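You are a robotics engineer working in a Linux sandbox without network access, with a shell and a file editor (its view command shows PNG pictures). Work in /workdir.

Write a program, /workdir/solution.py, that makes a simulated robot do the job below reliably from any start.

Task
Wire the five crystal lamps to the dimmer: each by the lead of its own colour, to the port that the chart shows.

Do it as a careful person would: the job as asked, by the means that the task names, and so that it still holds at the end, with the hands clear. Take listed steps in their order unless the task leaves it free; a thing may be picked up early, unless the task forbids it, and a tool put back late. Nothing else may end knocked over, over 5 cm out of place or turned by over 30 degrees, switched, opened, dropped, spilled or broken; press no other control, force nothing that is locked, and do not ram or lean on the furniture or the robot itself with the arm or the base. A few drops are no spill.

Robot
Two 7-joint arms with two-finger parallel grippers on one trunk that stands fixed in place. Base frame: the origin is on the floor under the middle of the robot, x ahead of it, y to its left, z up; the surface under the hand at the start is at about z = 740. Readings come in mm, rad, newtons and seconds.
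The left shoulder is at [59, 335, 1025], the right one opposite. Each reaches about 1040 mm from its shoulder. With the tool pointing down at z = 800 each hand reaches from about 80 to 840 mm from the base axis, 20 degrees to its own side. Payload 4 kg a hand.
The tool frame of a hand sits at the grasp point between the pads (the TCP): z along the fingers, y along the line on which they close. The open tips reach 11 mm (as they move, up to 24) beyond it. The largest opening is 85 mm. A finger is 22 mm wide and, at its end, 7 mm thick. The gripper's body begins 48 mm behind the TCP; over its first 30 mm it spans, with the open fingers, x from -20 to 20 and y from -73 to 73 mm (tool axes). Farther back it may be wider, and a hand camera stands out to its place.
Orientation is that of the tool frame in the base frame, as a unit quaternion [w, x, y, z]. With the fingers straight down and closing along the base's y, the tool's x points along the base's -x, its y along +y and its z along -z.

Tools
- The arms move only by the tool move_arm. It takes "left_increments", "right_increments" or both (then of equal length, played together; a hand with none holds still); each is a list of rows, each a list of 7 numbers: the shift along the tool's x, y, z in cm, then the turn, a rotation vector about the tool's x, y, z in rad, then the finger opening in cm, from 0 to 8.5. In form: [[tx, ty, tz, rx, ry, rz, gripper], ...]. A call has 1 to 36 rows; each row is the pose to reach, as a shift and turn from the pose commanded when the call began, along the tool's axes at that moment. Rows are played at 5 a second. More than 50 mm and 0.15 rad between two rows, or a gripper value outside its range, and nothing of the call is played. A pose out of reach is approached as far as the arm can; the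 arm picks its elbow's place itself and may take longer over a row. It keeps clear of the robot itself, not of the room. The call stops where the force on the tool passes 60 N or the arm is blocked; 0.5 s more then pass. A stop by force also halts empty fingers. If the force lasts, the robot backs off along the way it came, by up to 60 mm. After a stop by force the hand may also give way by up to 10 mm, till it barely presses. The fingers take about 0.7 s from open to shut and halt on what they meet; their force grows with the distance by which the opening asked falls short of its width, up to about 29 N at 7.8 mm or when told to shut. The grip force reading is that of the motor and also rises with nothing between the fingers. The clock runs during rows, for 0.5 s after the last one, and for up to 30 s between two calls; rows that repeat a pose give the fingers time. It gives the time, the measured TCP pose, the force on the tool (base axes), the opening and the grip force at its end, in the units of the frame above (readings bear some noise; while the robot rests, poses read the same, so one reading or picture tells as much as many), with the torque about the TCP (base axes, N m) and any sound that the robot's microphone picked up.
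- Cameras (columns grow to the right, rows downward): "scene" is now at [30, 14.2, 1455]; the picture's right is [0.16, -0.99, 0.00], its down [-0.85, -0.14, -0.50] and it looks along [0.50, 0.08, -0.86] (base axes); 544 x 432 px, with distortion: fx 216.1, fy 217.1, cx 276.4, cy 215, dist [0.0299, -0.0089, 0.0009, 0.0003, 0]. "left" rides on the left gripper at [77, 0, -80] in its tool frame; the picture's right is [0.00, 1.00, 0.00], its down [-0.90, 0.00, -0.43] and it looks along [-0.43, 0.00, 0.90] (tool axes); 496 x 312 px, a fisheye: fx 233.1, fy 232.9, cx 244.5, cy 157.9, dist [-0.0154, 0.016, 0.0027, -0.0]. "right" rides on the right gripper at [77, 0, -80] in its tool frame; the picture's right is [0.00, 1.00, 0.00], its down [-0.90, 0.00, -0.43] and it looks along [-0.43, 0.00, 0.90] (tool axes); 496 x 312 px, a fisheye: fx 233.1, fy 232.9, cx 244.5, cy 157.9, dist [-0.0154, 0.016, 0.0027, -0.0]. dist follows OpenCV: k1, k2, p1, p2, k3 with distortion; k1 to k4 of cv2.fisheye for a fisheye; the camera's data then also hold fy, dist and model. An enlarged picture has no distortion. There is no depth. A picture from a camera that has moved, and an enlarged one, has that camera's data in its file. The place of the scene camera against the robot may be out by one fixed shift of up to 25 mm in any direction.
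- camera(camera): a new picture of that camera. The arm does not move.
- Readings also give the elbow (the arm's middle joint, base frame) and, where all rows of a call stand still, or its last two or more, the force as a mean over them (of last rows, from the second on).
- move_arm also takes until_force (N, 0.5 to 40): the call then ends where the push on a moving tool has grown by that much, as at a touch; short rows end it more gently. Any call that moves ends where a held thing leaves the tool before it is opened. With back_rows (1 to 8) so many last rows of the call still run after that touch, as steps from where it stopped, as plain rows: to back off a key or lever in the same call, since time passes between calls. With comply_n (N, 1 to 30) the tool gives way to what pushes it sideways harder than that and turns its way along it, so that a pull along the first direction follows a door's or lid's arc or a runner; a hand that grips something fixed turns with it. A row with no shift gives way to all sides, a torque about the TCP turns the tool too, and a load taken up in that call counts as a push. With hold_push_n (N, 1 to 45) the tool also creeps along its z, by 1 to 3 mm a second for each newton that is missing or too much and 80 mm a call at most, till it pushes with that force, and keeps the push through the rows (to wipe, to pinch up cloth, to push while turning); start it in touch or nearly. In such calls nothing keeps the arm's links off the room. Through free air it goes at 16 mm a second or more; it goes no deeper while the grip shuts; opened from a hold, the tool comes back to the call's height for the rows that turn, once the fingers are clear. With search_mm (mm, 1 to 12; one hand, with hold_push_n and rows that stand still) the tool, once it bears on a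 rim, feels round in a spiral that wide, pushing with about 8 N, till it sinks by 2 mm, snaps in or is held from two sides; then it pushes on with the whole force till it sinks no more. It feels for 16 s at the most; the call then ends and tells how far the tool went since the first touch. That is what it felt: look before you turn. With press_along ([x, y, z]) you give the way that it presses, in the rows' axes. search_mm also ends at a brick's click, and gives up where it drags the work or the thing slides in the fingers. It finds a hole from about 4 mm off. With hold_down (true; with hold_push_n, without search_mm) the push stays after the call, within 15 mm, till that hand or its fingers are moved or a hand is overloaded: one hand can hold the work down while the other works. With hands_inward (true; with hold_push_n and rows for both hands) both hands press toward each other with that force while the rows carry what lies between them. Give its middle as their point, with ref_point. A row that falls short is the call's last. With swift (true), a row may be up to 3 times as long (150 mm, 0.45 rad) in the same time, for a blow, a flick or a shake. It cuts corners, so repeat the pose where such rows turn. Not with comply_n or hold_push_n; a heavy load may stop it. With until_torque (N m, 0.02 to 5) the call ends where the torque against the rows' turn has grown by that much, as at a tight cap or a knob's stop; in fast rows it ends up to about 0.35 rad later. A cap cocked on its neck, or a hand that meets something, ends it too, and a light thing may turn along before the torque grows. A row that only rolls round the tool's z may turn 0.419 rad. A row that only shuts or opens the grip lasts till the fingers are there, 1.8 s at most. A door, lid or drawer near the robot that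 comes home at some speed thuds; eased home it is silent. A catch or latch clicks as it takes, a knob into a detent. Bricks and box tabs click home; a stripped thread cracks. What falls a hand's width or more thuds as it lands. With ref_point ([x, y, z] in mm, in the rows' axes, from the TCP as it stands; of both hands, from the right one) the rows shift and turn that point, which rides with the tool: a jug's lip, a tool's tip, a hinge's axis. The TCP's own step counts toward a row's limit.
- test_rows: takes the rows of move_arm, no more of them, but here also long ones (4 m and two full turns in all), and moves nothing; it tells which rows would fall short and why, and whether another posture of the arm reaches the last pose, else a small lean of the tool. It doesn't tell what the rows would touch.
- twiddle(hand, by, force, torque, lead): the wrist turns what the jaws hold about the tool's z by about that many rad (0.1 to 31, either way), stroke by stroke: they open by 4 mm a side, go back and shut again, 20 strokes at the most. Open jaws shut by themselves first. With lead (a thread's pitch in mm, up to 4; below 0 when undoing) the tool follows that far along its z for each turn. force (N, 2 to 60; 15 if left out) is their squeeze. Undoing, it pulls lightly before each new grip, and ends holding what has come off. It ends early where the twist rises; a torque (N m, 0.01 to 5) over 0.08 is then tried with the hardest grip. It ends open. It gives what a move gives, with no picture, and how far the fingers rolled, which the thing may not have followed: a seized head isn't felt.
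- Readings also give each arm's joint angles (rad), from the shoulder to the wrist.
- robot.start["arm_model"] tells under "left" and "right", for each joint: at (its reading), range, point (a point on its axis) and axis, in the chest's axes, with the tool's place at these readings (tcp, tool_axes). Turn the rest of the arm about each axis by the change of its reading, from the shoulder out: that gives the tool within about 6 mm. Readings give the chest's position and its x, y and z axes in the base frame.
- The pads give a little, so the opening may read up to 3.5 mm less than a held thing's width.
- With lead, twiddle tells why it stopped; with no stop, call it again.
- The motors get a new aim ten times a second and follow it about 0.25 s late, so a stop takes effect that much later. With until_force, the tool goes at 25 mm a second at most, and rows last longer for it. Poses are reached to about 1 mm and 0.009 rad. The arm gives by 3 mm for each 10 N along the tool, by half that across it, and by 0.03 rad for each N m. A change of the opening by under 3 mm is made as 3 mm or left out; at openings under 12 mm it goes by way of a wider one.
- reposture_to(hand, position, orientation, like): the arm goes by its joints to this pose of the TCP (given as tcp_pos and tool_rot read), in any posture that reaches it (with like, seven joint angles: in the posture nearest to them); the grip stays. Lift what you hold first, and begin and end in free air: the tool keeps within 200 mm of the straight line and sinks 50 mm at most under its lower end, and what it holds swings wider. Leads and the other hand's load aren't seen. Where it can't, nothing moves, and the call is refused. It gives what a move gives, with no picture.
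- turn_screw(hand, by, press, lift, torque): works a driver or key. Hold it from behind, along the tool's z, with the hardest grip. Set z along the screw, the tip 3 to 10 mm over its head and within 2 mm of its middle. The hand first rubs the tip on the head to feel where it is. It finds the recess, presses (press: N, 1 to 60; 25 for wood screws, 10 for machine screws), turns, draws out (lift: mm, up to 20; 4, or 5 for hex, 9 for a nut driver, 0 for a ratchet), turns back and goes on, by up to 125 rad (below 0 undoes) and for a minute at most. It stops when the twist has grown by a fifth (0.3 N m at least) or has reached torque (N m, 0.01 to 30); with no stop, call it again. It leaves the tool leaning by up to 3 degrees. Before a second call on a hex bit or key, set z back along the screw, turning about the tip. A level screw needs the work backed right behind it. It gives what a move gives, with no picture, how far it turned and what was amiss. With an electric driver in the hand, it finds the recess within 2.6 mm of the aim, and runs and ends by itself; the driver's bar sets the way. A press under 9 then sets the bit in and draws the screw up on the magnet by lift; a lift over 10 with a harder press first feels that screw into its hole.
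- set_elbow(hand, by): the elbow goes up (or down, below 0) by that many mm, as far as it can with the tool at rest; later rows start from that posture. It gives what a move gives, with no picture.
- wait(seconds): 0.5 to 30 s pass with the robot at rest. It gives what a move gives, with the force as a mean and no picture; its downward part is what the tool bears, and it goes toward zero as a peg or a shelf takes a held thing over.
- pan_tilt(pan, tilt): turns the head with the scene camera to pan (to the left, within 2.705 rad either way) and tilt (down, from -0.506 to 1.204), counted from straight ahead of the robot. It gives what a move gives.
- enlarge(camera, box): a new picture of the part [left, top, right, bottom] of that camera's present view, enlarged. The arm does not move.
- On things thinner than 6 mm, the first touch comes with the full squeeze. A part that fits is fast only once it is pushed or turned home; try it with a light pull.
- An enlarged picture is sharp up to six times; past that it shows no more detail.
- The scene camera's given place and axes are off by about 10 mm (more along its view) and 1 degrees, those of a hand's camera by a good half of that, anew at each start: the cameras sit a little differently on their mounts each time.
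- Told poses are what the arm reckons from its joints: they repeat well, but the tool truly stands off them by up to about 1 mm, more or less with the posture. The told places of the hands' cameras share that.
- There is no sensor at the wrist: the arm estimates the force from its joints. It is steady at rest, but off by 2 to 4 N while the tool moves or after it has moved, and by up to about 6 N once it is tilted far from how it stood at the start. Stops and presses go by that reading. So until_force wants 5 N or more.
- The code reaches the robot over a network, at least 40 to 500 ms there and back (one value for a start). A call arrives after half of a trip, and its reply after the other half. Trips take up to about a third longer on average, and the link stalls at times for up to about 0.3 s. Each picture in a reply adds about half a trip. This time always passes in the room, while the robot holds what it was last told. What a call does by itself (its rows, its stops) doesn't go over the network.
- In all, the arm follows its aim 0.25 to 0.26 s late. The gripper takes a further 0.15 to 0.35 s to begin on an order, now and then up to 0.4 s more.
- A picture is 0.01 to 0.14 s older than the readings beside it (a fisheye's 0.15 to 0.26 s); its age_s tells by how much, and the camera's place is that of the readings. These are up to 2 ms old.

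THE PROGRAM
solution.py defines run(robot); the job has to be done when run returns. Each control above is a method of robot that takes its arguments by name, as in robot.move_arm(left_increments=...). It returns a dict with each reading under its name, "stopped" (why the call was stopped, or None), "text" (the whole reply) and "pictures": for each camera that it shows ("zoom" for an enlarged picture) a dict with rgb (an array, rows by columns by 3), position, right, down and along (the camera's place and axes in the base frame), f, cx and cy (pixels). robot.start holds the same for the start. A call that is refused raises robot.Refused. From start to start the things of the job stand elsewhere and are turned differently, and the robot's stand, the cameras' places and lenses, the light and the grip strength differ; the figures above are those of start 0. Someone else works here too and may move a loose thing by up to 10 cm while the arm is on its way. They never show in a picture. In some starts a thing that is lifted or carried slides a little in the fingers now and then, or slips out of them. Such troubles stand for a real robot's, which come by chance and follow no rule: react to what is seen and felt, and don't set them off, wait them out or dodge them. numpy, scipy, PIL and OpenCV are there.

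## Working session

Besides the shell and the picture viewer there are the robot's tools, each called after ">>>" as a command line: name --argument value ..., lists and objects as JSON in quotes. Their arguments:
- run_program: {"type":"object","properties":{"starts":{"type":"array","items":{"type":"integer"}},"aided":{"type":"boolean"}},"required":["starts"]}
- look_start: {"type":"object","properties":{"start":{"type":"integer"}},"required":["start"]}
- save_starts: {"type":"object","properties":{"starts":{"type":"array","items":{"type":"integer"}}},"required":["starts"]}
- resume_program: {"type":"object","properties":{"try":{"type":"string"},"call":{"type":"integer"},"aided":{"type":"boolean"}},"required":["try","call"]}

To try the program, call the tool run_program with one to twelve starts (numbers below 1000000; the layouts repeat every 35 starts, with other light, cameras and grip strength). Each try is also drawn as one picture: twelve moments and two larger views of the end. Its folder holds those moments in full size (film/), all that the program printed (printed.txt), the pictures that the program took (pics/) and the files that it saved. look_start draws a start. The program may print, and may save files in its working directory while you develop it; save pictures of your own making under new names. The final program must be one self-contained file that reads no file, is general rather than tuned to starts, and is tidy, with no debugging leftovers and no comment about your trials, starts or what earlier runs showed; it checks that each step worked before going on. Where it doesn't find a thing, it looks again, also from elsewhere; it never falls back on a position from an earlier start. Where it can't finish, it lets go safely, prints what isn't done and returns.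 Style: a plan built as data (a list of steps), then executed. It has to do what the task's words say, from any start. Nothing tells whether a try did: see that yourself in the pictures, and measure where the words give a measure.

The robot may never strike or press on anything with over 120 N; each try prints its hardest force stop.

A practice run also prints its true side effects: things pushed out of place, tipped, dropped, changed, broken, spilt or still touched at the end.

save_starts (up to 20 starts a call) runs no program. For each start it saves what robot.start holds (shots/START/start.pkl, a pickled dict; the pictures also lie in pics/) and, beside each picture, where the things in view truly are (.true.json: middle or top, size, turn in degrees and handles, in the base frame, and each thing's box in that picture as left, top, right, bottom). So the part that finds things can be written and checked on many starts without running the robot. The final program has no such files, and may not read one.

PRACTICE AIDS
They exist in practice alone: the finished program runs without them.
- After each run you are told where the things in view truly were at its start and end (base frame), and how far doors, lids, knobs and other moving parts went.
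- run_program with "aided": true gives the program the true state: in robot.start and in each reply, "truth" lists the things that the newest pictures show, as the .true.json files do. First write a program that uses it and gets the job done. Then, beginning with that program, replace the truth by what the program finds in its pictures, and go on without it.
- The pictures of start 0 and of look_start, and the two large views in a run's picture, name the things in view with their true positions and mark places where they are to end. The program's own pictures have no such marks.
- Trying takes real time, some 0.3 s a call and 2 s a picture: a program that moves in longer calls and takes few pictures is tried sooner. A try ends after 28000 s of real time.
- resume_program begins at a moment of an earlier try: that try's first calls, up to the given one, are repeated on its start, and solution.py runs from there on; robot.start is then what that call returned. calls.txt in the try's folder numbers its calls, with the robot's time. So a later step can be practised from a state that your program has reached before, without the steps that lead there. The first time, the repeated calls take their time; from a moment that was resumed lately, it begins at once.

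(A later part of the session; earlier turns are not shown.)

View /workdir/v/a.png

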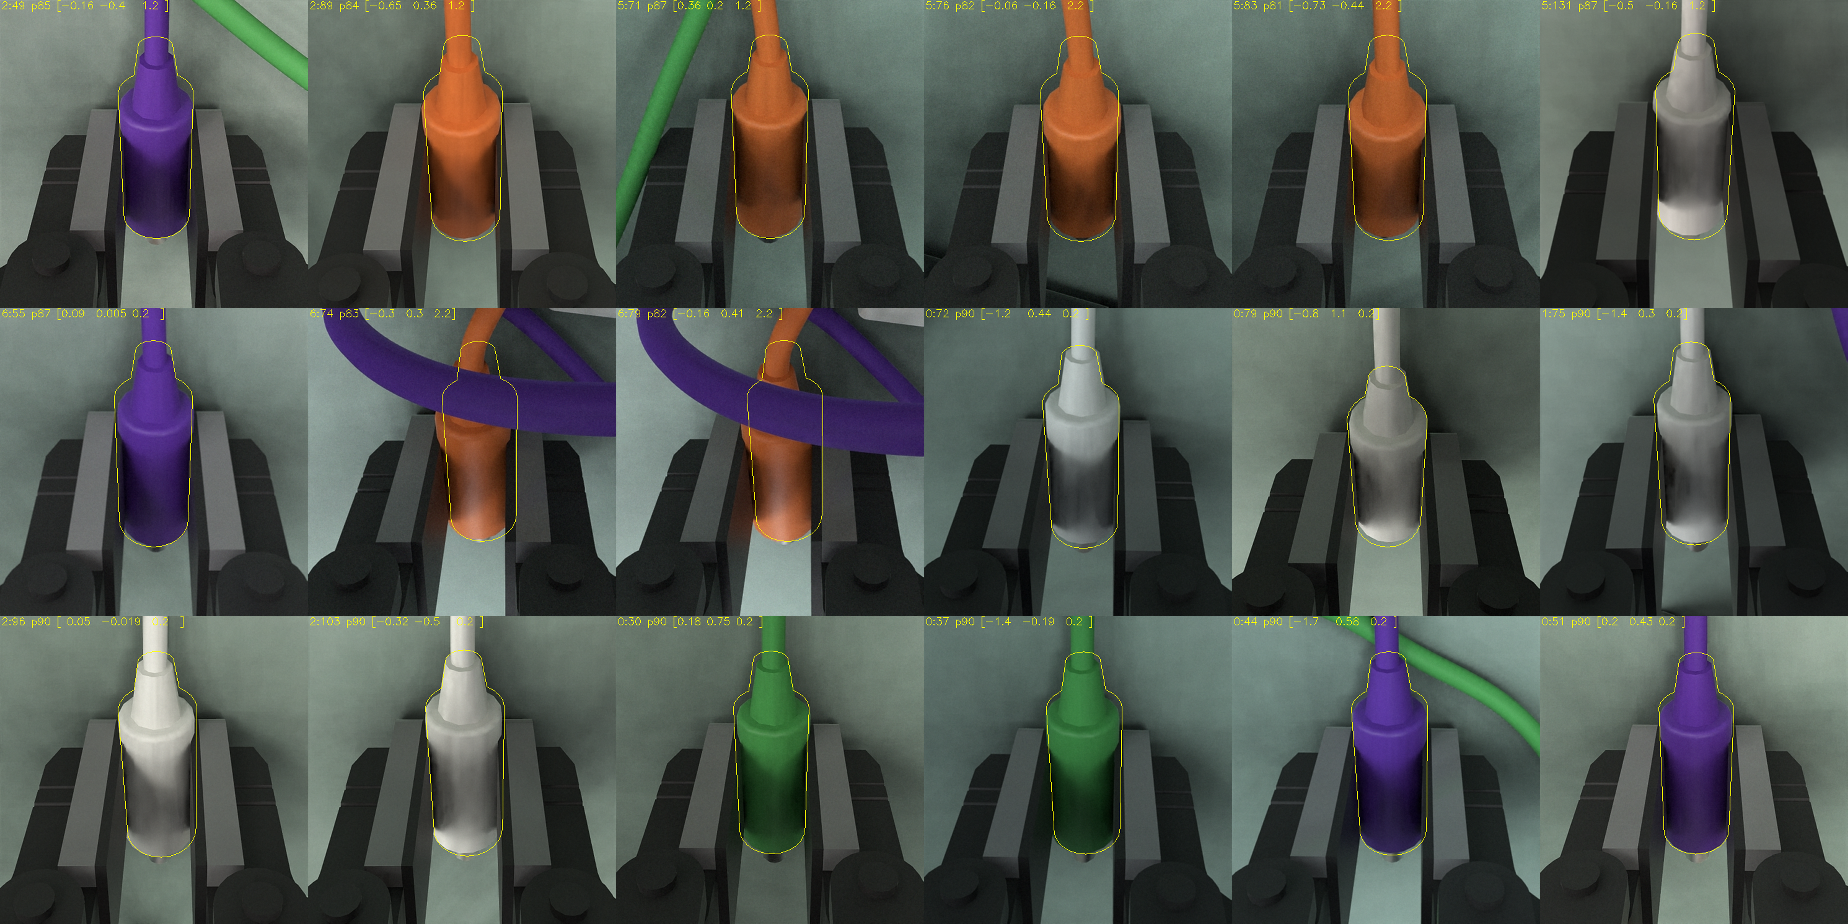

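```bash
cd /workdir; ls; wc -l src/*; cat build.sh x.sh; cat src/a_head.py src/b_rig.py
```

```text
base.py
build.sh
cal1.py
e1.py
e2.py
e3.py
e4.py
e5.py
ld.py
lg.sh
mont.py
pics
runs
shots
solution.py
src
src_old1
st.py
start0
sv.py
t1.py
t2.py
t3.py
t4.py
t5.py
t6.py
tv.py
v
x.sh
x_head.py
  134 src/a_head.py
  109 src/b_rig.py
  114 src/c_maps.py
  194 src/d_find.py
   66 src/dev.py
  156 src/e_measure.py
  516 src/f_job.py
 1289 total
#!/bin/bash
cd /workdir
if [ "$1" = final ]; then cat src/[a-z]_*.py | grep -v '#dev' | sed 's/Job(_hook(robot))/Job(robot)/' > solution.py; else cat src/[a-z]_*.py src/dev.py > solution.py; fi
python3 -c "import ast;ast.parse(open('solution.py').read())" && wc -l solution.py
#!/bin/bash
cd /workdir; cat src/[a-z]_*.py src/dev.py - > solution.py; python3 -c "import ast;ast.parse(open('solution.py').read())" && wc -l solution.py
"""Wire five crystal lamps to a dimmer, each by the lead of its colour, to the port on the chart.

The head camera reads the chart and keeps track of the leads. The hand cameras, calibrated on the
dimmer's ports, measure sockets and plugs. Lengths are in mm, angles in rad, in the base frame.
"""
from dataclasses import dataclass, field, replace
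from itertools import product

import cv2
import numpy as np
from scipy import ndimage
from scipy.optimize import least_squares, linear_sum_assignment, minimize
from scipy.spatial.transform import Rotation

HANDS = ("left", "right")
SIDE = {"left": 1, "right": -1}
UP = np.array([0.0, 0.0, 1.0])
WRIST, REACH = 310.0, 718.0          # the wrist behind the TCP, and its reach from the shoulder
FINGERTIP, FINGER_WIDTH = 23.7, 22.0
SEAM = (FINGER_WIDTH / 2, 0.0, 3.0)   # where the shut pads meet, on the camera's side (tool axes)
TILTS = (0.1, 0.17, 0.26, 0.34)      # the more upright the hand, the better it holds a plug
HOVER = 90.0                         # how far above a plug the hand looks at it
SNAG_FORCE = 9.0

# The things of the job.
TABLE = 740.0
SOCKET_Z = TABLE + 30.0
PORTS = (1, 2, 3, 4, 5)
PORT_PITCH = 36.0
PLUG_RADIUS = 6.8
PLUG_Z = TABLE + PLUG_RADIUS
BODY, PIN, CONE = 31.0, 9.0, 10.0
SEATED = 16.0
COLOURS = ("purple", "orange", "blue", "white", "green")
HUES = {"purple": (0.45, 0.89), "orange": (0.72, -0.69), "blue": (-0.62, 0.78), "green": (-0.68, -0.73)}


class Trouble(Exception):
    """A step did not come off; it may be tried again after a fresh look."""


# ---------------------------------------------------------------------------------- geometry

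def heading(yaw):
    return np.array([np.cos(yaw), np.sin(yaw), 0.0])


def leftward(yaw):
    return np.array([-np.sin(yaw), np.cos(yaw), 0.0])


def wrap(angle):
    return (angle + np.pi) % (2 * np.pi) - np.pi


def at_height(point, z):
    return np.array([point[0], point[1], z])


def flat_distance(a, b):
    return float(np.hypot(a[0] - b[0], a[1] - b[1]))


def tool_axes(yaw=0.0, tilt=0.0, roll=0.0):
    """Fingers down and tilted toward the heading yaw, the camera behind them, rolled about that heading."""
    return Rotation.from_euler("ZXY", [yaw, roll, np.pi - tilt]).as_matrix()


def shifted(pose, shift):
    return pose[0] + shift, pose[1]


def between(start, poses, step):
    """Poses at short, even steps on the straight way from start through these poses."""
    path, (position, axes) = [], start
    for goal, goal_axes in poses:
        turn = Rotation.from_matrix(axes.T @ goal_axes).as_rotvec()
        count = int(max(1, np.ceil(np.linalg.norm(goal - position) / step), np.ceil(np.linalg.norm(turn) / 0.13)))
        for share in np.arange(1, count + 1) / count:
            path.append((position + share * (goal - position), axes @ Rotation.from_rotvec(share * turn).as_matrix()))
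        position, axes = path[-1]
    return path


def sample(image, uv):
    """Bilinear values of a one-channel image at pixel places (..., 2); zero outside."""
    return ndimage.map_coordinates(image, [uv[..., 1], uv[..., 0]], order=1, cval=0.0)


class Shot:
    """A picture without distortion. `fix` corrects the told camera pose: a shift and a turn, in its axes."""

    def __init__(self, picture, fix):
        self.rgb = np.asarray(picture["rgb"])
        self.f = float(picture["f"])
        self.centre = np.array([picture["cx"], picture["cy"]], float)
        self.told = told_pose(picture)
        self.correct(fix)

    def correct(self, fix):
        self.position, self.axes = corrected(self.told, fix)
        return self

    def project(self, points):
        v = (np.asarray(points, float) - self.position) @ self.axes
        return v[..., :2] / np.maximum(v[..., 2:], 1.0) * self.f + self.centre

    def hit(self, uv, z):
        """Where the rays through these pixels meet the level z."""
        xy = (np.asarray(uv, float) - self.centre) / self.f
        ray = np.concatenate([xy, np.ones_like(xy[..., :1])], -1) @ self.axes.T
        return self.position + ray * (z - self.position[2]) / ray[..., 2:]

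    def scale(self, point):
        """Pixels for each mm at this point."""
        return self.f / float((point - self.position) @ self.axes[:, 2])

    def warp(self, points):
        """The picture's colours at a grid of points, and which of these it shows."""
        uv = self.project(points).astype(np.float32)
        height, width = self.rgb.shape[:2]
        shown = (uv > 1).all(-1) & (uv[..., 0] < width - 2) & (uv[..., 1] < height - 2)
        return cv2.remap(self.rgb, uv, None, cv2.INTER_LINEAR, borderMode=cv2.BORDER_REPLICATE), shown


def told_pose(picture):
    axes = np.array([picture["right"], picture["down"], picture["along"]], float).T
    return np.array(picture["position"], float), axes


def corrected(pose, fix):
    position, axes = pose
    return position + axes @ fix[:3], axes @ Rotation.from_rotvec(fix[3:]).as_matrix()


# ---------------------------------------------------------------------------------- the robot

class Rig:
    """Moves to poses in the base frame, and aimed pictures."""

    def __init__(self, robot):
        self.robot = robot
        self.reading = robot.start
        self.lens = robot.start["pictures"]
        self.aim = {hand: self.pose(hand) for hand in HANDS}
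        self.opening = {hand: self.width(hand) for hand in HANDS}
        self.fix = {camera: np.zeros(6) for camera in HANDS + ("scene",)}
        self.head = told_pose(self.lens["scene"])
        self.mount, self.shoulder = {}, {}
        chest = np.array(robot.start["chest position"])
        for hand in HANDS:
            (tcp, tool), (position, axes) = self.pose(hand), told_pose(self.lens[hand])
            self.mount[hand] = tool.T @ (position - tcp), tool.T @ axes
            self.shoulder[hand] = chest + robot.start["arm_model"][hand]["point"][1]

    def pose(self, hand):
        w, x, y, z = self.reading[hand + "_tool_rot"]
        return np.array(self.reading[hand + "_tcp_pos"], float), Rotation.from_quat([x, y, z, w]).as_matrix()

    def width(self, hand):
        return self.reading[hand + "_gripper_width"]

    def force(self, hand):
        return np.array(self.reading[hand + "_force"], float)

    def overreach(self, hand, position, axes):
        """By how much the wrist would lie beyond the arm's comfortable reach."""
        return float(np.linalg.norm(position - WRIST * axes[:, 2] - self.shoulder[hand])) - REACH

    def twist_room(self, hand, position, axes):
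        """How far the hand could still turn about the upright at this pose; below zero, it is out of range."""
        (x, y, _), across = position - self.shoulder[hand], axes[:, 1]
        twist = 1.3 + wrap(SIDE[hand] * (np.arctan2(-across[0], across[1]) - np.arctan2(y, x)) - 1.3)
        slack = -self.overreach(hand, position, axes)
        return min(twist + min(0.75, 0.11 + 0.0025 * slack), min(3.1, 0.9 + 0.022 * slack) - twist)

    def within_reach(self, hand, position, axes):
        """This position, drawn in toward the shoulder as far as needed."""
        position = np.array(position, float)
        while self.overreach(hand, position, axes) > 0:
            inward = at_height(self.shoulder[hand] - position, 0.0)
            position += 5 * inward / np.linalg.norm(inward)
        return position

    def move(self, hand, *poses, opening=None, step=45.0, rest=0, **options):
        """Go straight through these poses, (position, axes) each. Returns the reply of the last call."""
        if opening is not None:
            self.opening[hand] = opening
        path = between(self.aim[hand], poses or [self.aim[hand]], step)
        path += path[-1:] * rest
        while path:
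            part, path = path[:30], path[30:]
            origin, frame = self.aim[hand]
            grip = float(np.clip(self.opening[hand], 0, 85)) / 10
            rows = [[*(frame.T @ (p - origin) / 10).tolist(),
                     *Rotation.from_matrix(frame.T @ r).as_rotvec().tolist(), grip] for p, r in part]
            self.reading = self.robot.move_arm(**{hand + "_increments": rows}, **options)
            self.aim[hand] = self.pose(hand) if self.reading["stopped"] else part[-1]
            if self.reading["stopped"]:
                break
        return self.reading

    def travel(self, hand, *poses, **options):
        """A move through free air, which has to arrive."""
        for _ in range(3):
            reply = self.move(hand, *poses, **options)
            if reply["stopped"]:
                raise Trouble(f"the {hand} hand was stopped: {reply['stopped']}")
            (position, axes), (goal, goal_axes) = self.pose(hand), self.aim[hand]
            if (np.linalg.norm(position - goal) < 3.5
                    and Rotation.from_matrix(axes.T @ goal_axes).magnitude() < 0.03):
                return
            note("  short", hand, position - goal, self.force(hand), reply["text"][-200:].replace("\n", " "))  #dev
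            self.aim[hand], poses = (position, axes), [(goal, goal_axes)]
        raise Trouble(f"the {hand} hand fell short of its pose")

    def turn_head(self, pan, tilt):
        self.reading = self.robot.pan_tilt(pan=float(pan), tilt=float(tilt))
        self.head = told_pose(self.robot.camera(camera="scene")["pictures"]["scene"])

    def look(self, camera, points):
        """An enlarged picture that takes in these points."""
        pose, lens = self.head, self.lens[camera]
        if camera != "scene":
            (tcp, tool), (offset, axes) = self.pose(camera), self.mount[camera]
            pose = tcp + tool @ offset, tool @ axes
        position, axes = corrected(pose, self.fix[camera])
        v = (np.asarray(points, float) - position) @ axes
        radius = np.maximum(np.hypot(v[:, 0], v[:, 1]), 1e-6)
        spread = radius / v[:, 2] if camera == "scene" else np.arctan2(radius, v[:, 2])
        uv = v[:, :2] * (lens["f"] * spread / radius)[:, None] + [lens["cx"], lens["cy"]]
        size = np.array(lens["rgb"].shape[1::-1])
        low = np.clip(np.floor(uv.min(0)), 0, size - 40)
        high = np.clip(np.ceil(uv.max(0)), low + 40, size)
        reply = self.robot.enlarge(camera=camera, box=[int(n) for n in (*low, *high)])
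        return Shot(reply["pictures"]["zoom"], self.fix[camera])


def block(centre, yaw, along, across, height=(0.0, 0.0)):
    """The corners of a box, given by its spans ahead of, left of and above a point."""
    return np.array([centre + a * heading(yaw) + b * leftward(yaw) + c * UP
                     for a, b, c in product(along, across, height)])
```

```bash
cd /workdir; cat src/c_maps.py src/d_find.py
```

```text
# ---------------------------------------------------------------------------------- maps and colours

class Map:
    """What pictures show of a plane: rows run along `first`, columns along `second`, `cell` mm apart."""

    def __init__(self, shots, centre, first, second, rows, columns, cell=1.0):
        self.shots, self.cell = shots, cell
        self.origin = centre + rows[0] * first + columns[0] * second
        self.basis = np.array([second, first])
        size = [int((span[1] - span[0]) / cell) + 1 for span in (columns, rows)]
        self.points = self.world(np.stack(np.meshgrid(np.arange(size[0]), np.arange(size[1])), -1))
        self.rgb, self.shown = colours_at(shots, self.points)

    @classmethod
    def level(cls, shots, centre, along, across, yaw=0.0, cell=1.0):
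        return cls(shots, centre, heading(yaw), leftward(yaw), along, across, cell)

    def world(self, uv):
        return self.origin + self.cell * np.asarray(uv, float) @ self.basis

    def pixel(self, points):
        """Where these points appear on the map, as seen from the camera."""
        eye, normal = self.shots[0].position, np.cross(*self.basis)
        rays, depth = np.asarray(points, float) - eye, (self.origin - eye) @ normal
        stretch = 1 / np.maximum(rays @ normal / depth, 0.05)
        return (eye + rays * stretch[..., None] - self.origin) @ self.basis.T / self.cell

    def at(self, layer, points):
        return sample(layer.astype(np.float32), self.pixel(points))

    def covered(self, corners):
        """Where a convex thing with these corners appears."""
        mask = np.zeros(self.shown.shape, np.uint8)
        cv2.fillConvexPoly(mask, cv2.convexHull(np.round(self.pixel(corners)).astype(np.int32)), 1)
        return mask > 0

    def hidden_by(self, fixtures):
        return np.any([self.covered(block(f.centre, f.yaw, *box)) for f in fixtures for box in f.boxes()], 0)


def colours_at(shots, points):
    """Colours at a grid of points from the first picture that shows each, matched in exposure."""
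    rgb, shown = shots[0].warp(points)
    rgb = rgb.astype(np.float32)
    for shot in shots[1:]:
        other, also = shot.warp(points)
        both = shown & also
        gain = np.median((rgb[both] + 1) / (other[both] + 1.0), 0) if both.sum() > 200 else 1.0
        rgb[also & ~shown] = other[also & ~shown] * gain
        shown = shown | also
    return rgb, shown


def disc(diameter):
    size = int(round(diameter)) | 1
    return cv2.getStructuringElement(cv2.MORPH_ELLIPSE, (size, size))


def morph(image, operation, diameter):
    if image.dtype == bool:
        return cv2.morphologyEx(image.astype(np.uint8), operation, disc(diameter)) > 0
    return cv2.morphologyEx(image, operation, disc(diameter))


def ramp(value, low, high):
    return np.clip((value - low) / (high - low), 0.0, 1.0).astype(np.float32)


def circle(radius, count):
    angles = np.arange(count) * 2 * np.pi / count
    return radius * np.stack([np.cos(angles), np.sin(angles)], -1)


def around(image, offsets):
    """The image's values at each of these offsets from every pixel."""
    size = image.shape[::-1]
    return np.array([cv2.warpAffine(image, np.array([[1, 0, -du], [0, 1, -dv]], np.float32), size,
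                                    borderMode=cv2.BORDER_REPLICATE) for du, dv in offsets])


class Tones:
    """Log brightness and log colour ratios of an image that has `scale` pixels for each mm."""

    def __init__(self, rgb, scale=1.0):
        log = np.log(cv2.GaussianBlur(rgb.astype(np.float32), (0, 0), 0.6) + 10)
        self.scale = scale
        self.light = log.mean(-1)
        self.chroma = np.dstack([log[..., 0] - log[..., 1], log[..., 2] - log[..., 1]])
        pale = (np.abs(self.chroma).max(-1) < 0.45) & (self.light > np.log(55))
        pale = pale if pale.sum() > 50 else np.ones_like(pale)
        greenish = pale & (self.chroma[..., 0] <= np.percentile(self.chroma[pale][:, 0], 60))
        self.table_light = float(np.median(self.light[greenish]))
        self.chroma -= np.median(self.chroma[greenish], 0)
        self.strength = np.linalg.norm(self.chroma, axis=-1)

    def likeness(self, colour):
        """From 0 to 1: how much each pixel looks like a lead of this colour on the table."""
        if colour == "white":
            size = int(20 * self.scale) | 1
            ground = cv2.morphologyEx(np.maximum(self.light, self.table_light - 0.5), cv2.MORPH_OPEN,
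                                      np.ones((size, size), np.uint8))
            raised = self.light - np.maximum(ground, self.table_light - 0.3)
            return (ramp(raised + self.chroma[..., 0], 0.12, 0.30) * ramp(self.strength, 0.45, 0.30)
                    * ramp(self.chroma[..., 0], 0.02, 0.07))
        along = self.chroma @ np.array(HUES[colour], np.float32)
        return ramp(along, 0.16, 0.44) * ramp(along / np.maximum(self.strength, 1e-3), 0.74, 0.86)


    def unlike(self, colour):
        """Which pixels are clearly not of this colour, however they are shaded."""
        if colour == "white":
            return self.strength > 0.45
        return (self.chroma @ np.array(HUES[colour]) < np.maximum(0.12, 0.6 * self.strength)) & (self.light > np.log(45))

# ---------------------------------------------------------------------------------- finding things

@dataclass
class Fixture:
    """A lamp or the dimmer: the middle of its sockets, and the heading in which plugs go in."""
    centre: np.ndarray
    yaw: float
    is_dimmer: bool = False

    @property
    def frame(self):
        return np.array([heading(self.yaw), leftward(self.yaw), UP])

    def socket(self, port=3):
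        return self.centre + (3 - port) * PORT_PITCH * leftward(self.yaw)

    def boxes(self):
        """Spans ahead of, left of and above its centre that enclose it."""
        if self.is_dimmer:
            return [((0, 110), (-100, 100), (-30, 38))]
        return [((0, 130), (-39, 39), (-30, 26)), ((40, 130), (-45, 45), (26, 172))]

    def shows_hole(self, shots):
        """Whether the head camera's pictures show a lamp's dark hole about where it should be."""
        light = Tones(Map.level(shots, self.centre, (-22, 22), (-22, 22)).rgb).light
        return hole_depth(light)[10:-10, 10:-10].max() > 0.18

    def distance(self, points):
        local = (points - self.centre) @ self.frame.T
        return np.min([np.linalg.norm(local - np.clip(local, *np.array(box).T), axis=-1)
                       for box in self.boxes()], 0)


@dataclass
class Plug:
    """A plug: the middle of its body, and the unit vector from there to its pin."""
    centre: np.ndarray
    axis: np.ndarray

    @property
    def yaw(self):
        return float(np.arctan2(self.axis[1], self.axis[0]))

    @property
    def frame(self):
        return np.array([self.axis, leftward(self.yaw), UP])


def find_dimmer(shots):
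    """The dimmer in the head camera's pictures: a dark box, placed by its front foot."""
    view = Map.level(shots, np.array([0.0, 0.0, TABLE]), (300, 1100), (-600, 600), cell=2.0)
    tones = Tones(view.rgb)
    dark = (tones.light < tones.table_light - 0.55) & (tones.strength < 0.4) & view.shown
    dark = morph(morph(dark, cv2.MORPH_CLOSE, 6), cv2.MORPH_OPEN, 22)
    best = None
    for contour in cv2.findContours(dark.astype(np.uint8), cv2.RETR_EXTERNAL, cv2.CHAIN_APPROX_NONE)[0]:
        corners = view.world(cv2.boxPoints(cv2.minAreaRect(contour)))
        a, b = min(zip(corners, np.roll(corners, 1, 0)), key=lambda edge: edge[0][0] + edge[1][0])
        area = cv2.contourArea(contour) * view.cell ** 2
        misfit = abs(np.linalg.norm(a - b) / 215 - 1) + abs(area / 37000 - 1)
        if misfit < 0.7 and (best is None or misfit < best[0]):
            left = (a - b) * np.sign(a[1] - b[1])
            best = misfit, Fixture(at_height((a + b) / 2, SOCKET_Z), float(np.arctan2(-left[0], left[1])), True)


def refine_dimmer(shots, dimmer):
    """The dimmer placed by its row of rings and the ends of its foot, near a rough estimate."""
    view = Map.level(shots, dimmer.centre, (-70, 60), (-170, 170), dimmer.yaw, cell=0.5)
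    tones = Tones(view.rgb)
    ring = np.sort(around(tones.light, circle(9.0, 8)), 0)[:5].mean(0)
    ringness = np.maximum(ring - np.maximum(tones.light, around(tones.light, circle(19.0, 12)).max(0)), -0.1)
    dark = ramp(tones.table_light - tones.light, 0.4, 0.8)
    ahead, left, turn = np.array(list(product(range(-18, 19), range(-40, 41), np.arange(-0.16, 0.17, 0.016)))).T
    centres = dimmer.centre + np.outer(ahead, heading(dimmer.yaw)) + np.outer(left, leftward(dimmer.yaw))
    lefts = np.stack([-np.sin(dimmer.yaw + turn), np.cos(dimmer.yaw + turn), 0 * turn], -1)
    scores = sum(view.at(ringness, centres + k * PORT_PITCH * lefts) for k in range(-2, 3))
    for offset, weight in ((-112, -0.3), (-92, 0.3), (92, 0.3), (112, -0.3)):
        scores += weight * view.at(dark, centres + offset * lefts - 25 * UP)
    best = int(np.argmax(scores))
    return Fixture(centres[best], dimmer.yaw + turn[best], True)


def hole_depth(light):
    """How much darker each point of a map is than the even ground all round it."""
    stone = around(light, circle(8.0, 12))
    return stone.min(0) - cv2.GaussianBlur(light, (0, 0), 1.0) - 0.5 * stone.std(0)


def find_lamps(shots, dimmer, colours=COLOURS):
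    """Lamps by colour in the head camera's pictures: a dark hole in grey stone, under a crystal."""
    view = Map.level(shots, dimmer.centre, (-190, 190), (-680, 680))
    tones = Tones(view.rgb)
    depth, stone = hole_depth(tones.light), around(tones.light, circle(8.0, 12))
    plain = cv2.blur(tones.strength, (21, 21)) < 0.33
    depth[~(plain & morph(view.shown, cv2.MORPH_ERODE, 20)) | (stone.min(0) < tones.table_light - 0.6)] = 0
    depth[dimmer.distance(view.points) < 12] = 0
    peaks = np.argwhere((depth > 0.22) & (depth == morph(depth, cv2.MORPH_DILATE, 41)))
    if len(peaks) < len(colours):
        return {}
    lamps = [Fixture(hole, face_heading(shots, hole, np.arange(-0.8, 0.8, 0.02))) for hole in view.world(peaks[:, ::-1])]
    crystal = np.array([[[72.0, y, z] for y in range(-36, 37, 2)] for z in range(44, 90, 2)])
    table = Tones(view.rgb[view.shown][None, ::7])
    scores = np.zeros((len(colours), len(lamps)))
    for k, lamp in enumerate(lamps):
        rgb, shown = colours_at(shots, lamp.centre + crystal @ lamp.frame)
        log = np.log(rgb + 10)
        chroma = np.dstack([log[..., 0] - log[..., 1], log[..., 2] - log[..., 1]])
        strength = np.linalg.norm(chroma, axis=-1)
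        for i, colour in enumerate(colours):
            if colour == "white":
                like = (strength < 0.3) & (log.mean(-1) > table.table_light - 0.1)
                share = 0.5 * (like & shown).mean() - (strength > 0.4).mean()
            else:
                share = ((chroma @ HUES[colour] > np.maximum(0.35, 0.8 * strength)) & shown).mean()
            scores[i, k] = min(share, 0.4) + 0.5 * depth[tuple(peaks[k])] if share > 0.1 else -1.0
    return {colours[i]: lamps[k] for i, k in zip(*linear_sum_assignment(-scores)) if scores[i, k] > 0}


def face_heading(shots, hole, yaws, across=(-31, 31), top=24):
    """Of these headings, the one at which the foot and top edges of the face round a hole run level."""
    heights = np.concatenate([np.arange(-36, -23, 0.5), np.arange(top - 8, top + 9, 0.5)])
    scores = []
    for yaw in yaws:
        face = hole + heights[:, None, None] * UP + np.linspace(*across, 63)[:, None] * leftward(yaw)
        above, below = (np.log(colours_at(shots, face + rise * UP)[0] + 10) for rise in (0.8, -0.8))
        step = np.sort(above - below, 1)[:, 14:-14].mean(1)
        contrast = np.linalg.norm(step, axis=-1) + 2 * step.std(-1)
        scores.append(contrast[heights < 0].max() + contrast[heights > 0].max())
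    return float(yaws[np.argmax(ndimage.gaussian_filter1d(scores, 0.025 / (yaws[1] - yaws[0])))])


def read_chart(shot):
    """The port of each colour: the chart has one bar for each, with port 1 at the top."""
    tones = Tones(shot.rgb)
    unit = shot.f / 950
    bars = {}
    for colour in HUES:
        mask = tones.likeness(colour) > 0.5
        thin = (mask & ~morph(morph(mask, cv2.MORPH_OPEN, 17 * unit), cv2.MORPH_DILATE, 5)).astype(np.uint8)
        long = cv2.morphologyEx(thin, cv2.MORPH_OPEN, np.ones((max(2, int(3 * unit)), int(24 * unit)), np.uint8))
        count, _, stats, centres = cv2.connectedComponentsWithStats(long)
        bars[colour] = [(centres[k], stats[k]) for k in range(1, count) if stats[k, 2] > 45 * unit]
    for choice in product(*bars.values()):
        middles = np.array([centre for centre, _ in choice])
        gaps = np.diff(np.sort(middles[:, 1]))
        steps = np.round(gaps / max(np.median(gaps), 1.0) - 0.1).clip(1)
        pitch = gaps.sum() / steps.sum()
        if (np.ptp(middles[:, 0]) > 50 * unit or steps.sum() > 4 or not 25 * unit < pitch < 70 * unit
                or np.abs(gaps / steps / pitch - 1).max() > 0.25):
            continue
        order = np.argsort(middles[:, 1])
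        ports = 1 + np.concatenate([[0], np.cumsum(steps)])
        if steps.sum() == 3:
            # The white bar is the first or the last: a dark number plate above tells which.
            top, stats = choice[order[0]]
            plate = np.array([stats[0] - 0.5 * pitch, top[1] - 1.05 * pitch]) + circle(0.3 * pitch, 16)
            ports += np.median(sample(tones.light, plate)) < tones.table_light - 0.5
        chart = {list(HUES)[k]: int(port) for k, port in zip(order, ports)}
        chart["white"] = 15 - sum(chart.values())
        return chart
    return None


def spot_plugs(view, like):
    """Plugs on a level map with this likeness to their colour: (score, Plug), the clearest first."""
    cell = view.cell
    thick = cv2.blur(like, (int(9 / cell),) * 2) > 0.62
    slim = cv2.blur(like, (int(45 / cell),) * 2) < 0.5
    stride = int(round(1.5 / cell))
    seeds = stride * np.argwhere((morph(thick, cv2.MORPH_DILATE, 9 / cell) & slim)[::stride, ::stride])[:, ::-1]
    if not len(seeds):
        return []
    parts = [(1.0, like, product(range(-13, 14, 3), (-4.5, 0, 4.5))),
             (-1.0, like, product(range(-12, 13, 6), (-12, 12))),
             (-0.5, like, product((19, 22, 26), (-4, 4))),
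             (-0.3, like, product((-21, -26), (-7, 7))),
             (0.5, morph(like, cv2.MORPH_DILATE, 3 / cell), product((-19, -23, -27, -31, -35), (0,)))]
    parts = [(weight, layer, np.array(list(points), float)) for weight, layer, points in parts]
    yaws = np.arange(48) * np.pi / 24
    scores = np.zeros((len(yaws), len(seeds)))
    for k, yaw in enumerate(yaws):
        turn = np.array([heading(yaw), leftward(yaw)]) @ view.basis.T / cell
        for weight, layer, points in parts:
            scores[k] += weight * sample(layer, seeds[:, None] + points @ turn).mean(1)
    found = []
    while scores.max() > 0.8:
        k, i = np.unravel_index(np.argmax(scores), scores.shape)
        found.append((float(scores[k, i]), Plug(view.world(seeds[i]), heading(yaws[k]))))
        along = np.abs((view.world(seeds) - found[-1][1].centre) @ np.array([heading(yaws[k]), leftward(yaws[k])]).T)
        scores[:, (along[:, 0] < 30) & (along[:, 1] < 11)] = 0
    return found
```

```bash
cd /workdir; cat src/e_measure.py src/dev.py
```

```text
# ---------------------------------------------------------------------------------- measuring at close range

def socket_marks(shot, fixture):
    """Pixel centres of round marks like this fixture's sockets: pale rings on the dimmer, a dark hole on a lamp."""
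    scale = shot.scale(fixture.centre)
    diameter, sign = (12.5, 1) if fixture.is_dimmer else (7.0, -1)
    grey = sign * cv2.GaussianBlur(shot.rgb.mean(-1).astype(np.float32), (0, 0), max(0.6, 0.2 * scale))
    window = np.ones((int(0.8 * diameter * scale) | 1,) * 2, np.uint8)
    high, low = cv2.dilate(grey, window), cv2.erode(grey, window)
    mask = ((2 * grey > high + low) & (high - low > 18)).astype(np.uint8)
    contours, links = cv2.findContours(mask, cv2.RETR_CCOMP, cv2.CHAIN_APPROX_NONE)
    marks = []
    for k, contour in enumerate(contours):
        child, parent = links[0, k, 2:]
        if parent >= 0 or len(contour) < 20:
            continue
        middle, sizes, _ = cv2.fitEllipse(contour)
        area = cv2.contourArea(contour)
        hollow = child >= 0 and cv2.contourArea(contours[child]) > 0.15 * area
        size = (max(sizes) + 1) / shot.scale(shot.hit(middle, SOCKET_Z))
        if (hollow == fixture.is_dimmer and abs(area - np.pi / 4 * np.prod(sizes)) < 0.04 * area
                and min(sizes) > 0.3 * max(sizes) and 0.75 < size / diameter < 1.3):
            marks.append(middle)
    return np.array(marks).reshape(-1, 2)


def match_ports(shot, marks, dimmer, within):
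    """(port, pixel) for each mark that lies near a port."""
    pairs = []
    for mark in marks:
        gaps = [flat_distance(shot.hit(mark, SOCKET_Z), dimmer.socket(port)) for port in PORTS]
        if min(gaps) < within:
            pairs.append((PORTS[int(np.argmin(gaps))], mark))
    return pairs


def dimmer_from_row(shot, marks):
    """The dimmer, if five of these marks stand in an even row."""
    points = shot.hit(marks, SOCKET_Z)
    for first, last in product(points, points):
        across = first - last
        if across[1] > 0 and abs(np.linalg.norm(across) / (4 * PORT_PITCH) - 1) < 0.15:
            if all(np.linalg.norm(points - last - across * k / 4, axis=1).min() < 4 for k in (1, 2, 3)):
                return Fixture((first + last) / 2, float(np.arctan2(-across[0], across[1])), True)
    return None


def finger_seam(shot, pose):
    """The pixel at which the dark seam between the pale pads of a shut hand at this pose is seen."""
    tcp, tool = pose
    view = Map([shot], tcp + tool @ SEAM, tool[:, 2], tool[:, 1], (-7, 7), (-14, 14), cell=0.1)
    light = np.log(np.median(view.rgb.mean(-1), 0) + 10)
    pad = ndimage.uniform_filter1d(light, 25)
    contrast = np.minimum(np.roll(pad, 27), np.roll(pad, -27)) - ndimage.uniform_filter1d(light, 9)
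    near = 40 + np.argmax(contrast[40:-40]) + np.arange(-14, 15)
    darkness = np.maximum(min(light[near[0]], light[near[-1]]) - light[near], 1e-6)
    return shot.project(view.world([np.average(near, weights=darkness), 70]))


def fit_hand_camera(sightings, dimmer, seam):
    """The camera's fix and the dimmer that agree with all (shot, port, pixel), and the misfit in mm.

    The seam, as (shot, the hand's pose, pixel), has to lie midway between the fingers.
    """
    def off_seam(fix):
        shot, (tcp, tool), pixel = seam
        shot.correct(fix)
        middle = tcp + tool @ SEAM
        return (shot.project(middle) - pixel)[:1] / shot.scale(middle)

    def placed(x):
        return Fixture(dimmer.centre + [x[6], x[7], 0], dimmer.yaw + x[8], True)

    def errors(x):
        return np.concatenate([(shot.correct(x[:6]).project(placed(x).socket(port)) - pixel) / shot.scale(dimmer.centre)
                               for shot, port, pixel in sightings])

    def residuals(x):
        return np.concatenate([errors(x) / 0.25, off_seam(x[:6]) / 0.02, x[:3] / 7, x[3:6] / 0.012])

    x = least_squares(residuals, np.zeros(9), loss="soft_l1", f_scale=2.0,
                      x_scale=[1, 1, 1, 0.01, 0.01, 0.01, 1, 1, 0.01]).x
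    return x[:6], placed(x), float(np.median(np.abs(errors(x))))


def fit_head_camera(shot, pixels, points):
    """The fix with which the head camera sees these points at these pixels."""
    def errors(fix):
        miss = shot.correct(fix).project(points) - pixels
        return np.concatenate([miss.ravel(), fix[:3] / 18, fix[3:] / 0.018])

    return least_squares(errors, np.zeros(6), loss="soft_l1", f_scale=2.0, x_scale=[1, 1, 1, 0.002, 0.002, 0.002]).x


def silhouette(shot, plug, margin=0.0):
    """How much of each pixel the plug's body and cone cover."""
    across = np.cross(UP, plug.axis)
    across /= np.linalg.norm(across)
    rim = circle(1.0, 24) @ np.array([across, np.cross(plug.axis, across)])
    mask = np.zeros(shot.rgb.shape[:2], np.uint8)
    for ends in (((BODY / 2, 6.9), (-BODY / 2, 6.9)), ((-BODY / 2, 4.5), (-BODY / 2 - CONE, 3.0))):
        uv = shot.project(np.concatenate([plug.centre + along * plug.axis + (radius + margin) * rim
                                          for along, radius in ends]))
        cv2.fillConvexPoly(mask, cv2.convexHull(np.round(16 * uv).astype(np.int32)), 255, cv2.LINE_AA, 4)
    return mask / np.float32(255)


def fit_plug(shot, like, plug):
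    """A plug that lies on the table, fitted to its outline; and the share of that outline which it fills."""
    evidence = cv2.GaussianBlur(like, (0, 0), 0.6 * shot.scale(plug.centre)) - 0.5

    def placed(x):
        return Plug(plug.centre + [x[0], x[1], 0], heading(plug.yaw + x[2] / 20))

    best = minimize(lambda x: -(evidence * silhouette(shot, placed(x))).sum(), np.zeros(3), method="Nelder-Mead",
                    options={"initial_simplex": np.vstack([np.zeros(3), 2 * np.eye(3)]), "xatol": 0.05, "fatol": 5}).x
    mask = silhouette(shot, placed(best))
    return placed(best), float((like * mask).sum() / max(mask.sum(), 1.0))



def strange_share(shot, colour, plug):
    """The share of a held plug's outline in which something of another colour is seen."""
    inside = silhouette(shot, plug, -2.2) > 0.5
    return float(Tones(shot.rgb).unlike(colour)[inside].mean()) if inside.any() else 1.0


class Surroundings:
    """What lies close to a loose plug, on a map in its own axes: its own cord, and other leads."""

    def __init__(self, shot, colour, plug, fixtures):
        view = Map.level([shot], plug.centre, (-100, 50), (-50, 50), plug.yaw, cell=0.5)
        tones = Tones(view.rgb, 2.0)
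        self.along, self.across, _ = np.moveaxis((view.points - plug.centre) @ plug.frame.T, -1, 0)
        self.own = (tones.likeness(colour) > 0.5) & view.shown
        others = np.max([tones.likeness(other) for other in COLOURS if other != colour], 0) > 0.5
        others &= (np.abs(self.along - BODY / 2 - PIN / 2) > 8) | (np.abs(self.across) > 4) | (tones.strength > 0.4)
        others |= self.own & (np.abs(self.across) > 11) & (self.along > -BODY / 2 - CONE)
        self.others = morph(others & view.shown & ~view.hidden_by(fixtures), cv2.MORPH_OPEN, 5)

    def cord_at(self, behind):
        """How far to the left of the plug's axis its cord runs so far behind its middle, if it is seen."""
        found = self.across[self.own & (np.abs(self.along + behind) < 4) & (np.abs(self.across) < 0.3 * behind)]
        return float(np.median(found)) if len(found) > 60 and np.std(found) < 3 else None

    def in_the_way(self, behind, aside, half_width):
        """The area of other leads in a strip as long as the fingers are wide."""
        strip = (np.abs(self.along + behind - 2) < 17) & (np.abs(self.across - aside) < half_width)
        return 0.25 * np.count_nonzero(self.others & strip)

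    def way_out(self, behind):
        """How far the plug has to be drawn back to get it from under what lies on it ahead of the fingers."""
        over = self.along[self.others & (np.abs(self.across) < 4) & (self.along > -behind) & (self.along < 30)]
        return 38 - float(over.min()) if len(over) > 20 else 0.0

import pickle as _pk, json as _js
_log = {"n": 0, "truth": None, "tag": ""}
def _hook(robot):
    class R:
        start = robot.start; Refused = robot.Refused
        def __getattr__(s, k):
            fn = getattr(robot, k)
            def call(**a):
                r = fn(**a); _log["calls"] = _log.get("calls", 0) + 1; _log["t"] = r.get("time_s", _log.get("t"))
                for line in r["text"].split("\n"):
                    if "heard" in line and line.strip() != "heard: snap": note("   HEARD", line)
                if "truth" in r and k == "enlarge": _log["truth"] = r["truth"]
                return r
            return call
    return R()
_look = Rig.look
def _dlook(self, camera, points):
    import sys
    s = _look(self, camera, points); _log["n"] += 1
    who = sys._getframe(1).f_code.co_name
    s.name = f"s{_log['n']:03d}_{who}_{camera}"; s.truth = _log["truth"]
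    _pk.dump(dict(png=cv2.imencode('.png', s.rgb[..., ::-1])[1], f=s.f, centre=s.centre, told=s.told, fix=self.fix[camera].copy(), truth=_log["truth"], camera=camera,
                  pose=None if camera == "scene" else self.pose(camera), call=_log.get("calls"), points=np.array(points), tag=_log["tag"],
                  width=None if camera == "scene" else self.width(camera)), open(s.name + ".pkl", "wb"))
    return s
Rig.look = _dlook
def _fmt(v):
    if isinstance(v, (Fixture, Plug)): return f"({v.centre[0]:.1f},{v.centre[1]:.1f},{v.centre[2]:.1f}|{np.degrees(v.yaw):.1f})"
    if isinstance(v, Grip): return f"<{v.hand[0]} t{v.tilt} y{v.turn:.1f} b{v.behind:.0f} a{v.aside:.0f} r{v.rise:.1f}>"
    if isinstance(v, dict): return " ".join(f"{k}:{_fmt(x)}" for k, x in v.items())
    if isinstance(v, (list, tuple, np.ndarray)): return "[" + " ".join(_fmt(x) for x in v) + "]"
    if isinstance(v, (float, np.floating)): return f"{v:.1f}" if abs(v) >= 1 else f"{v:.3f}" if abs(v) < .05 else f"{v:.2f}"
    return str(v)
def note(*a):
    open("log.txt", "a").write(f"c{_log.get('calls')} s{_log['n']} t{_log.get('t') or 0:.0f} " + " ".join(_fmt(x) for x in a) + "\n")
def truth(shot, name, plug=None):
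    T = [t for t in (shot.truth or []) if t["name"].endswith(name + (" plug" if plug else ""))]
    if not T: return ""
    if plug is None: return "T", [(t["name"], t["centre"], t["yaw"] + 90) for t in T]
    t = min(T, key=lambda t: np.linalg.norm(t["centre"] - plug.centre))
    return "T", np.array([plug.axis, leftward(plug.yaw), UP]) @ (t["centre"] - plug.centre), np.degrees(wrap(np.radians(t["yaw"] + 90) - plug.yaw)), t.get("tilt")
import dataclasses as _dc
def _plain(v):
    if _dc.is_dataclass(v) and not isinstance(v, type): return {"__dc__": type(v).__name__, **{f.name: _plain(getattr(v, f.name)) for f in _dc.fields(v)}}
    if isinstance(v, dict): return {k: _plain(x) for k, x in v.items()}
    if isinstance(v, (list, tuple)): return type(v)(_plain(x) for x in v)
    return v
def _rich(v):
        d = {k: _rich(x) for k, x in v.items() if k != "__dc__"}
        return globals()[v["__dc__"]](**d) if "__dc__" in v else d
    if isinstance(v, (list, tuple)): return type(v)(_rich(x) for x in v)
    return v
def save_state(job, tag=""):
    rig = {k: v for k, v in vars(job.rig).items() if k not in ("robot", "reading", "lens")}
    lens = {c: {k: (np.zeros(np.shape(v), np.uint8) if k == "rgb" else v) for k, v in p.items()} for c, p in job.rig.lens.items()}
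    import gzip
    _pk.dump((_plain({k: v for k, v in vars(job).items() if k not in ("rig", "table")}), _plain(rig), lens, dict(_log, truth=None)), gzip.open(f"state_{_log.get('calls', 0)}.gz", "wb"))
    note("STATE", tag)
def restore(robot, run, call):
    import gzip
    j, r, lens, log = _pk.load(gzip.open(f"/workdir/runs/{run}/state_{call}.gz"))
    job = Job.__new__(Job); job.rig = Rig.__new__(Rig); vars(job).update(_rich(j)); vars(job.rig).update(_rich(r))
    job.rig.robot = _hook(robot); job.rig.reading = robot.start; job.rig.lens = lens; _log.update(log)
    return job
```

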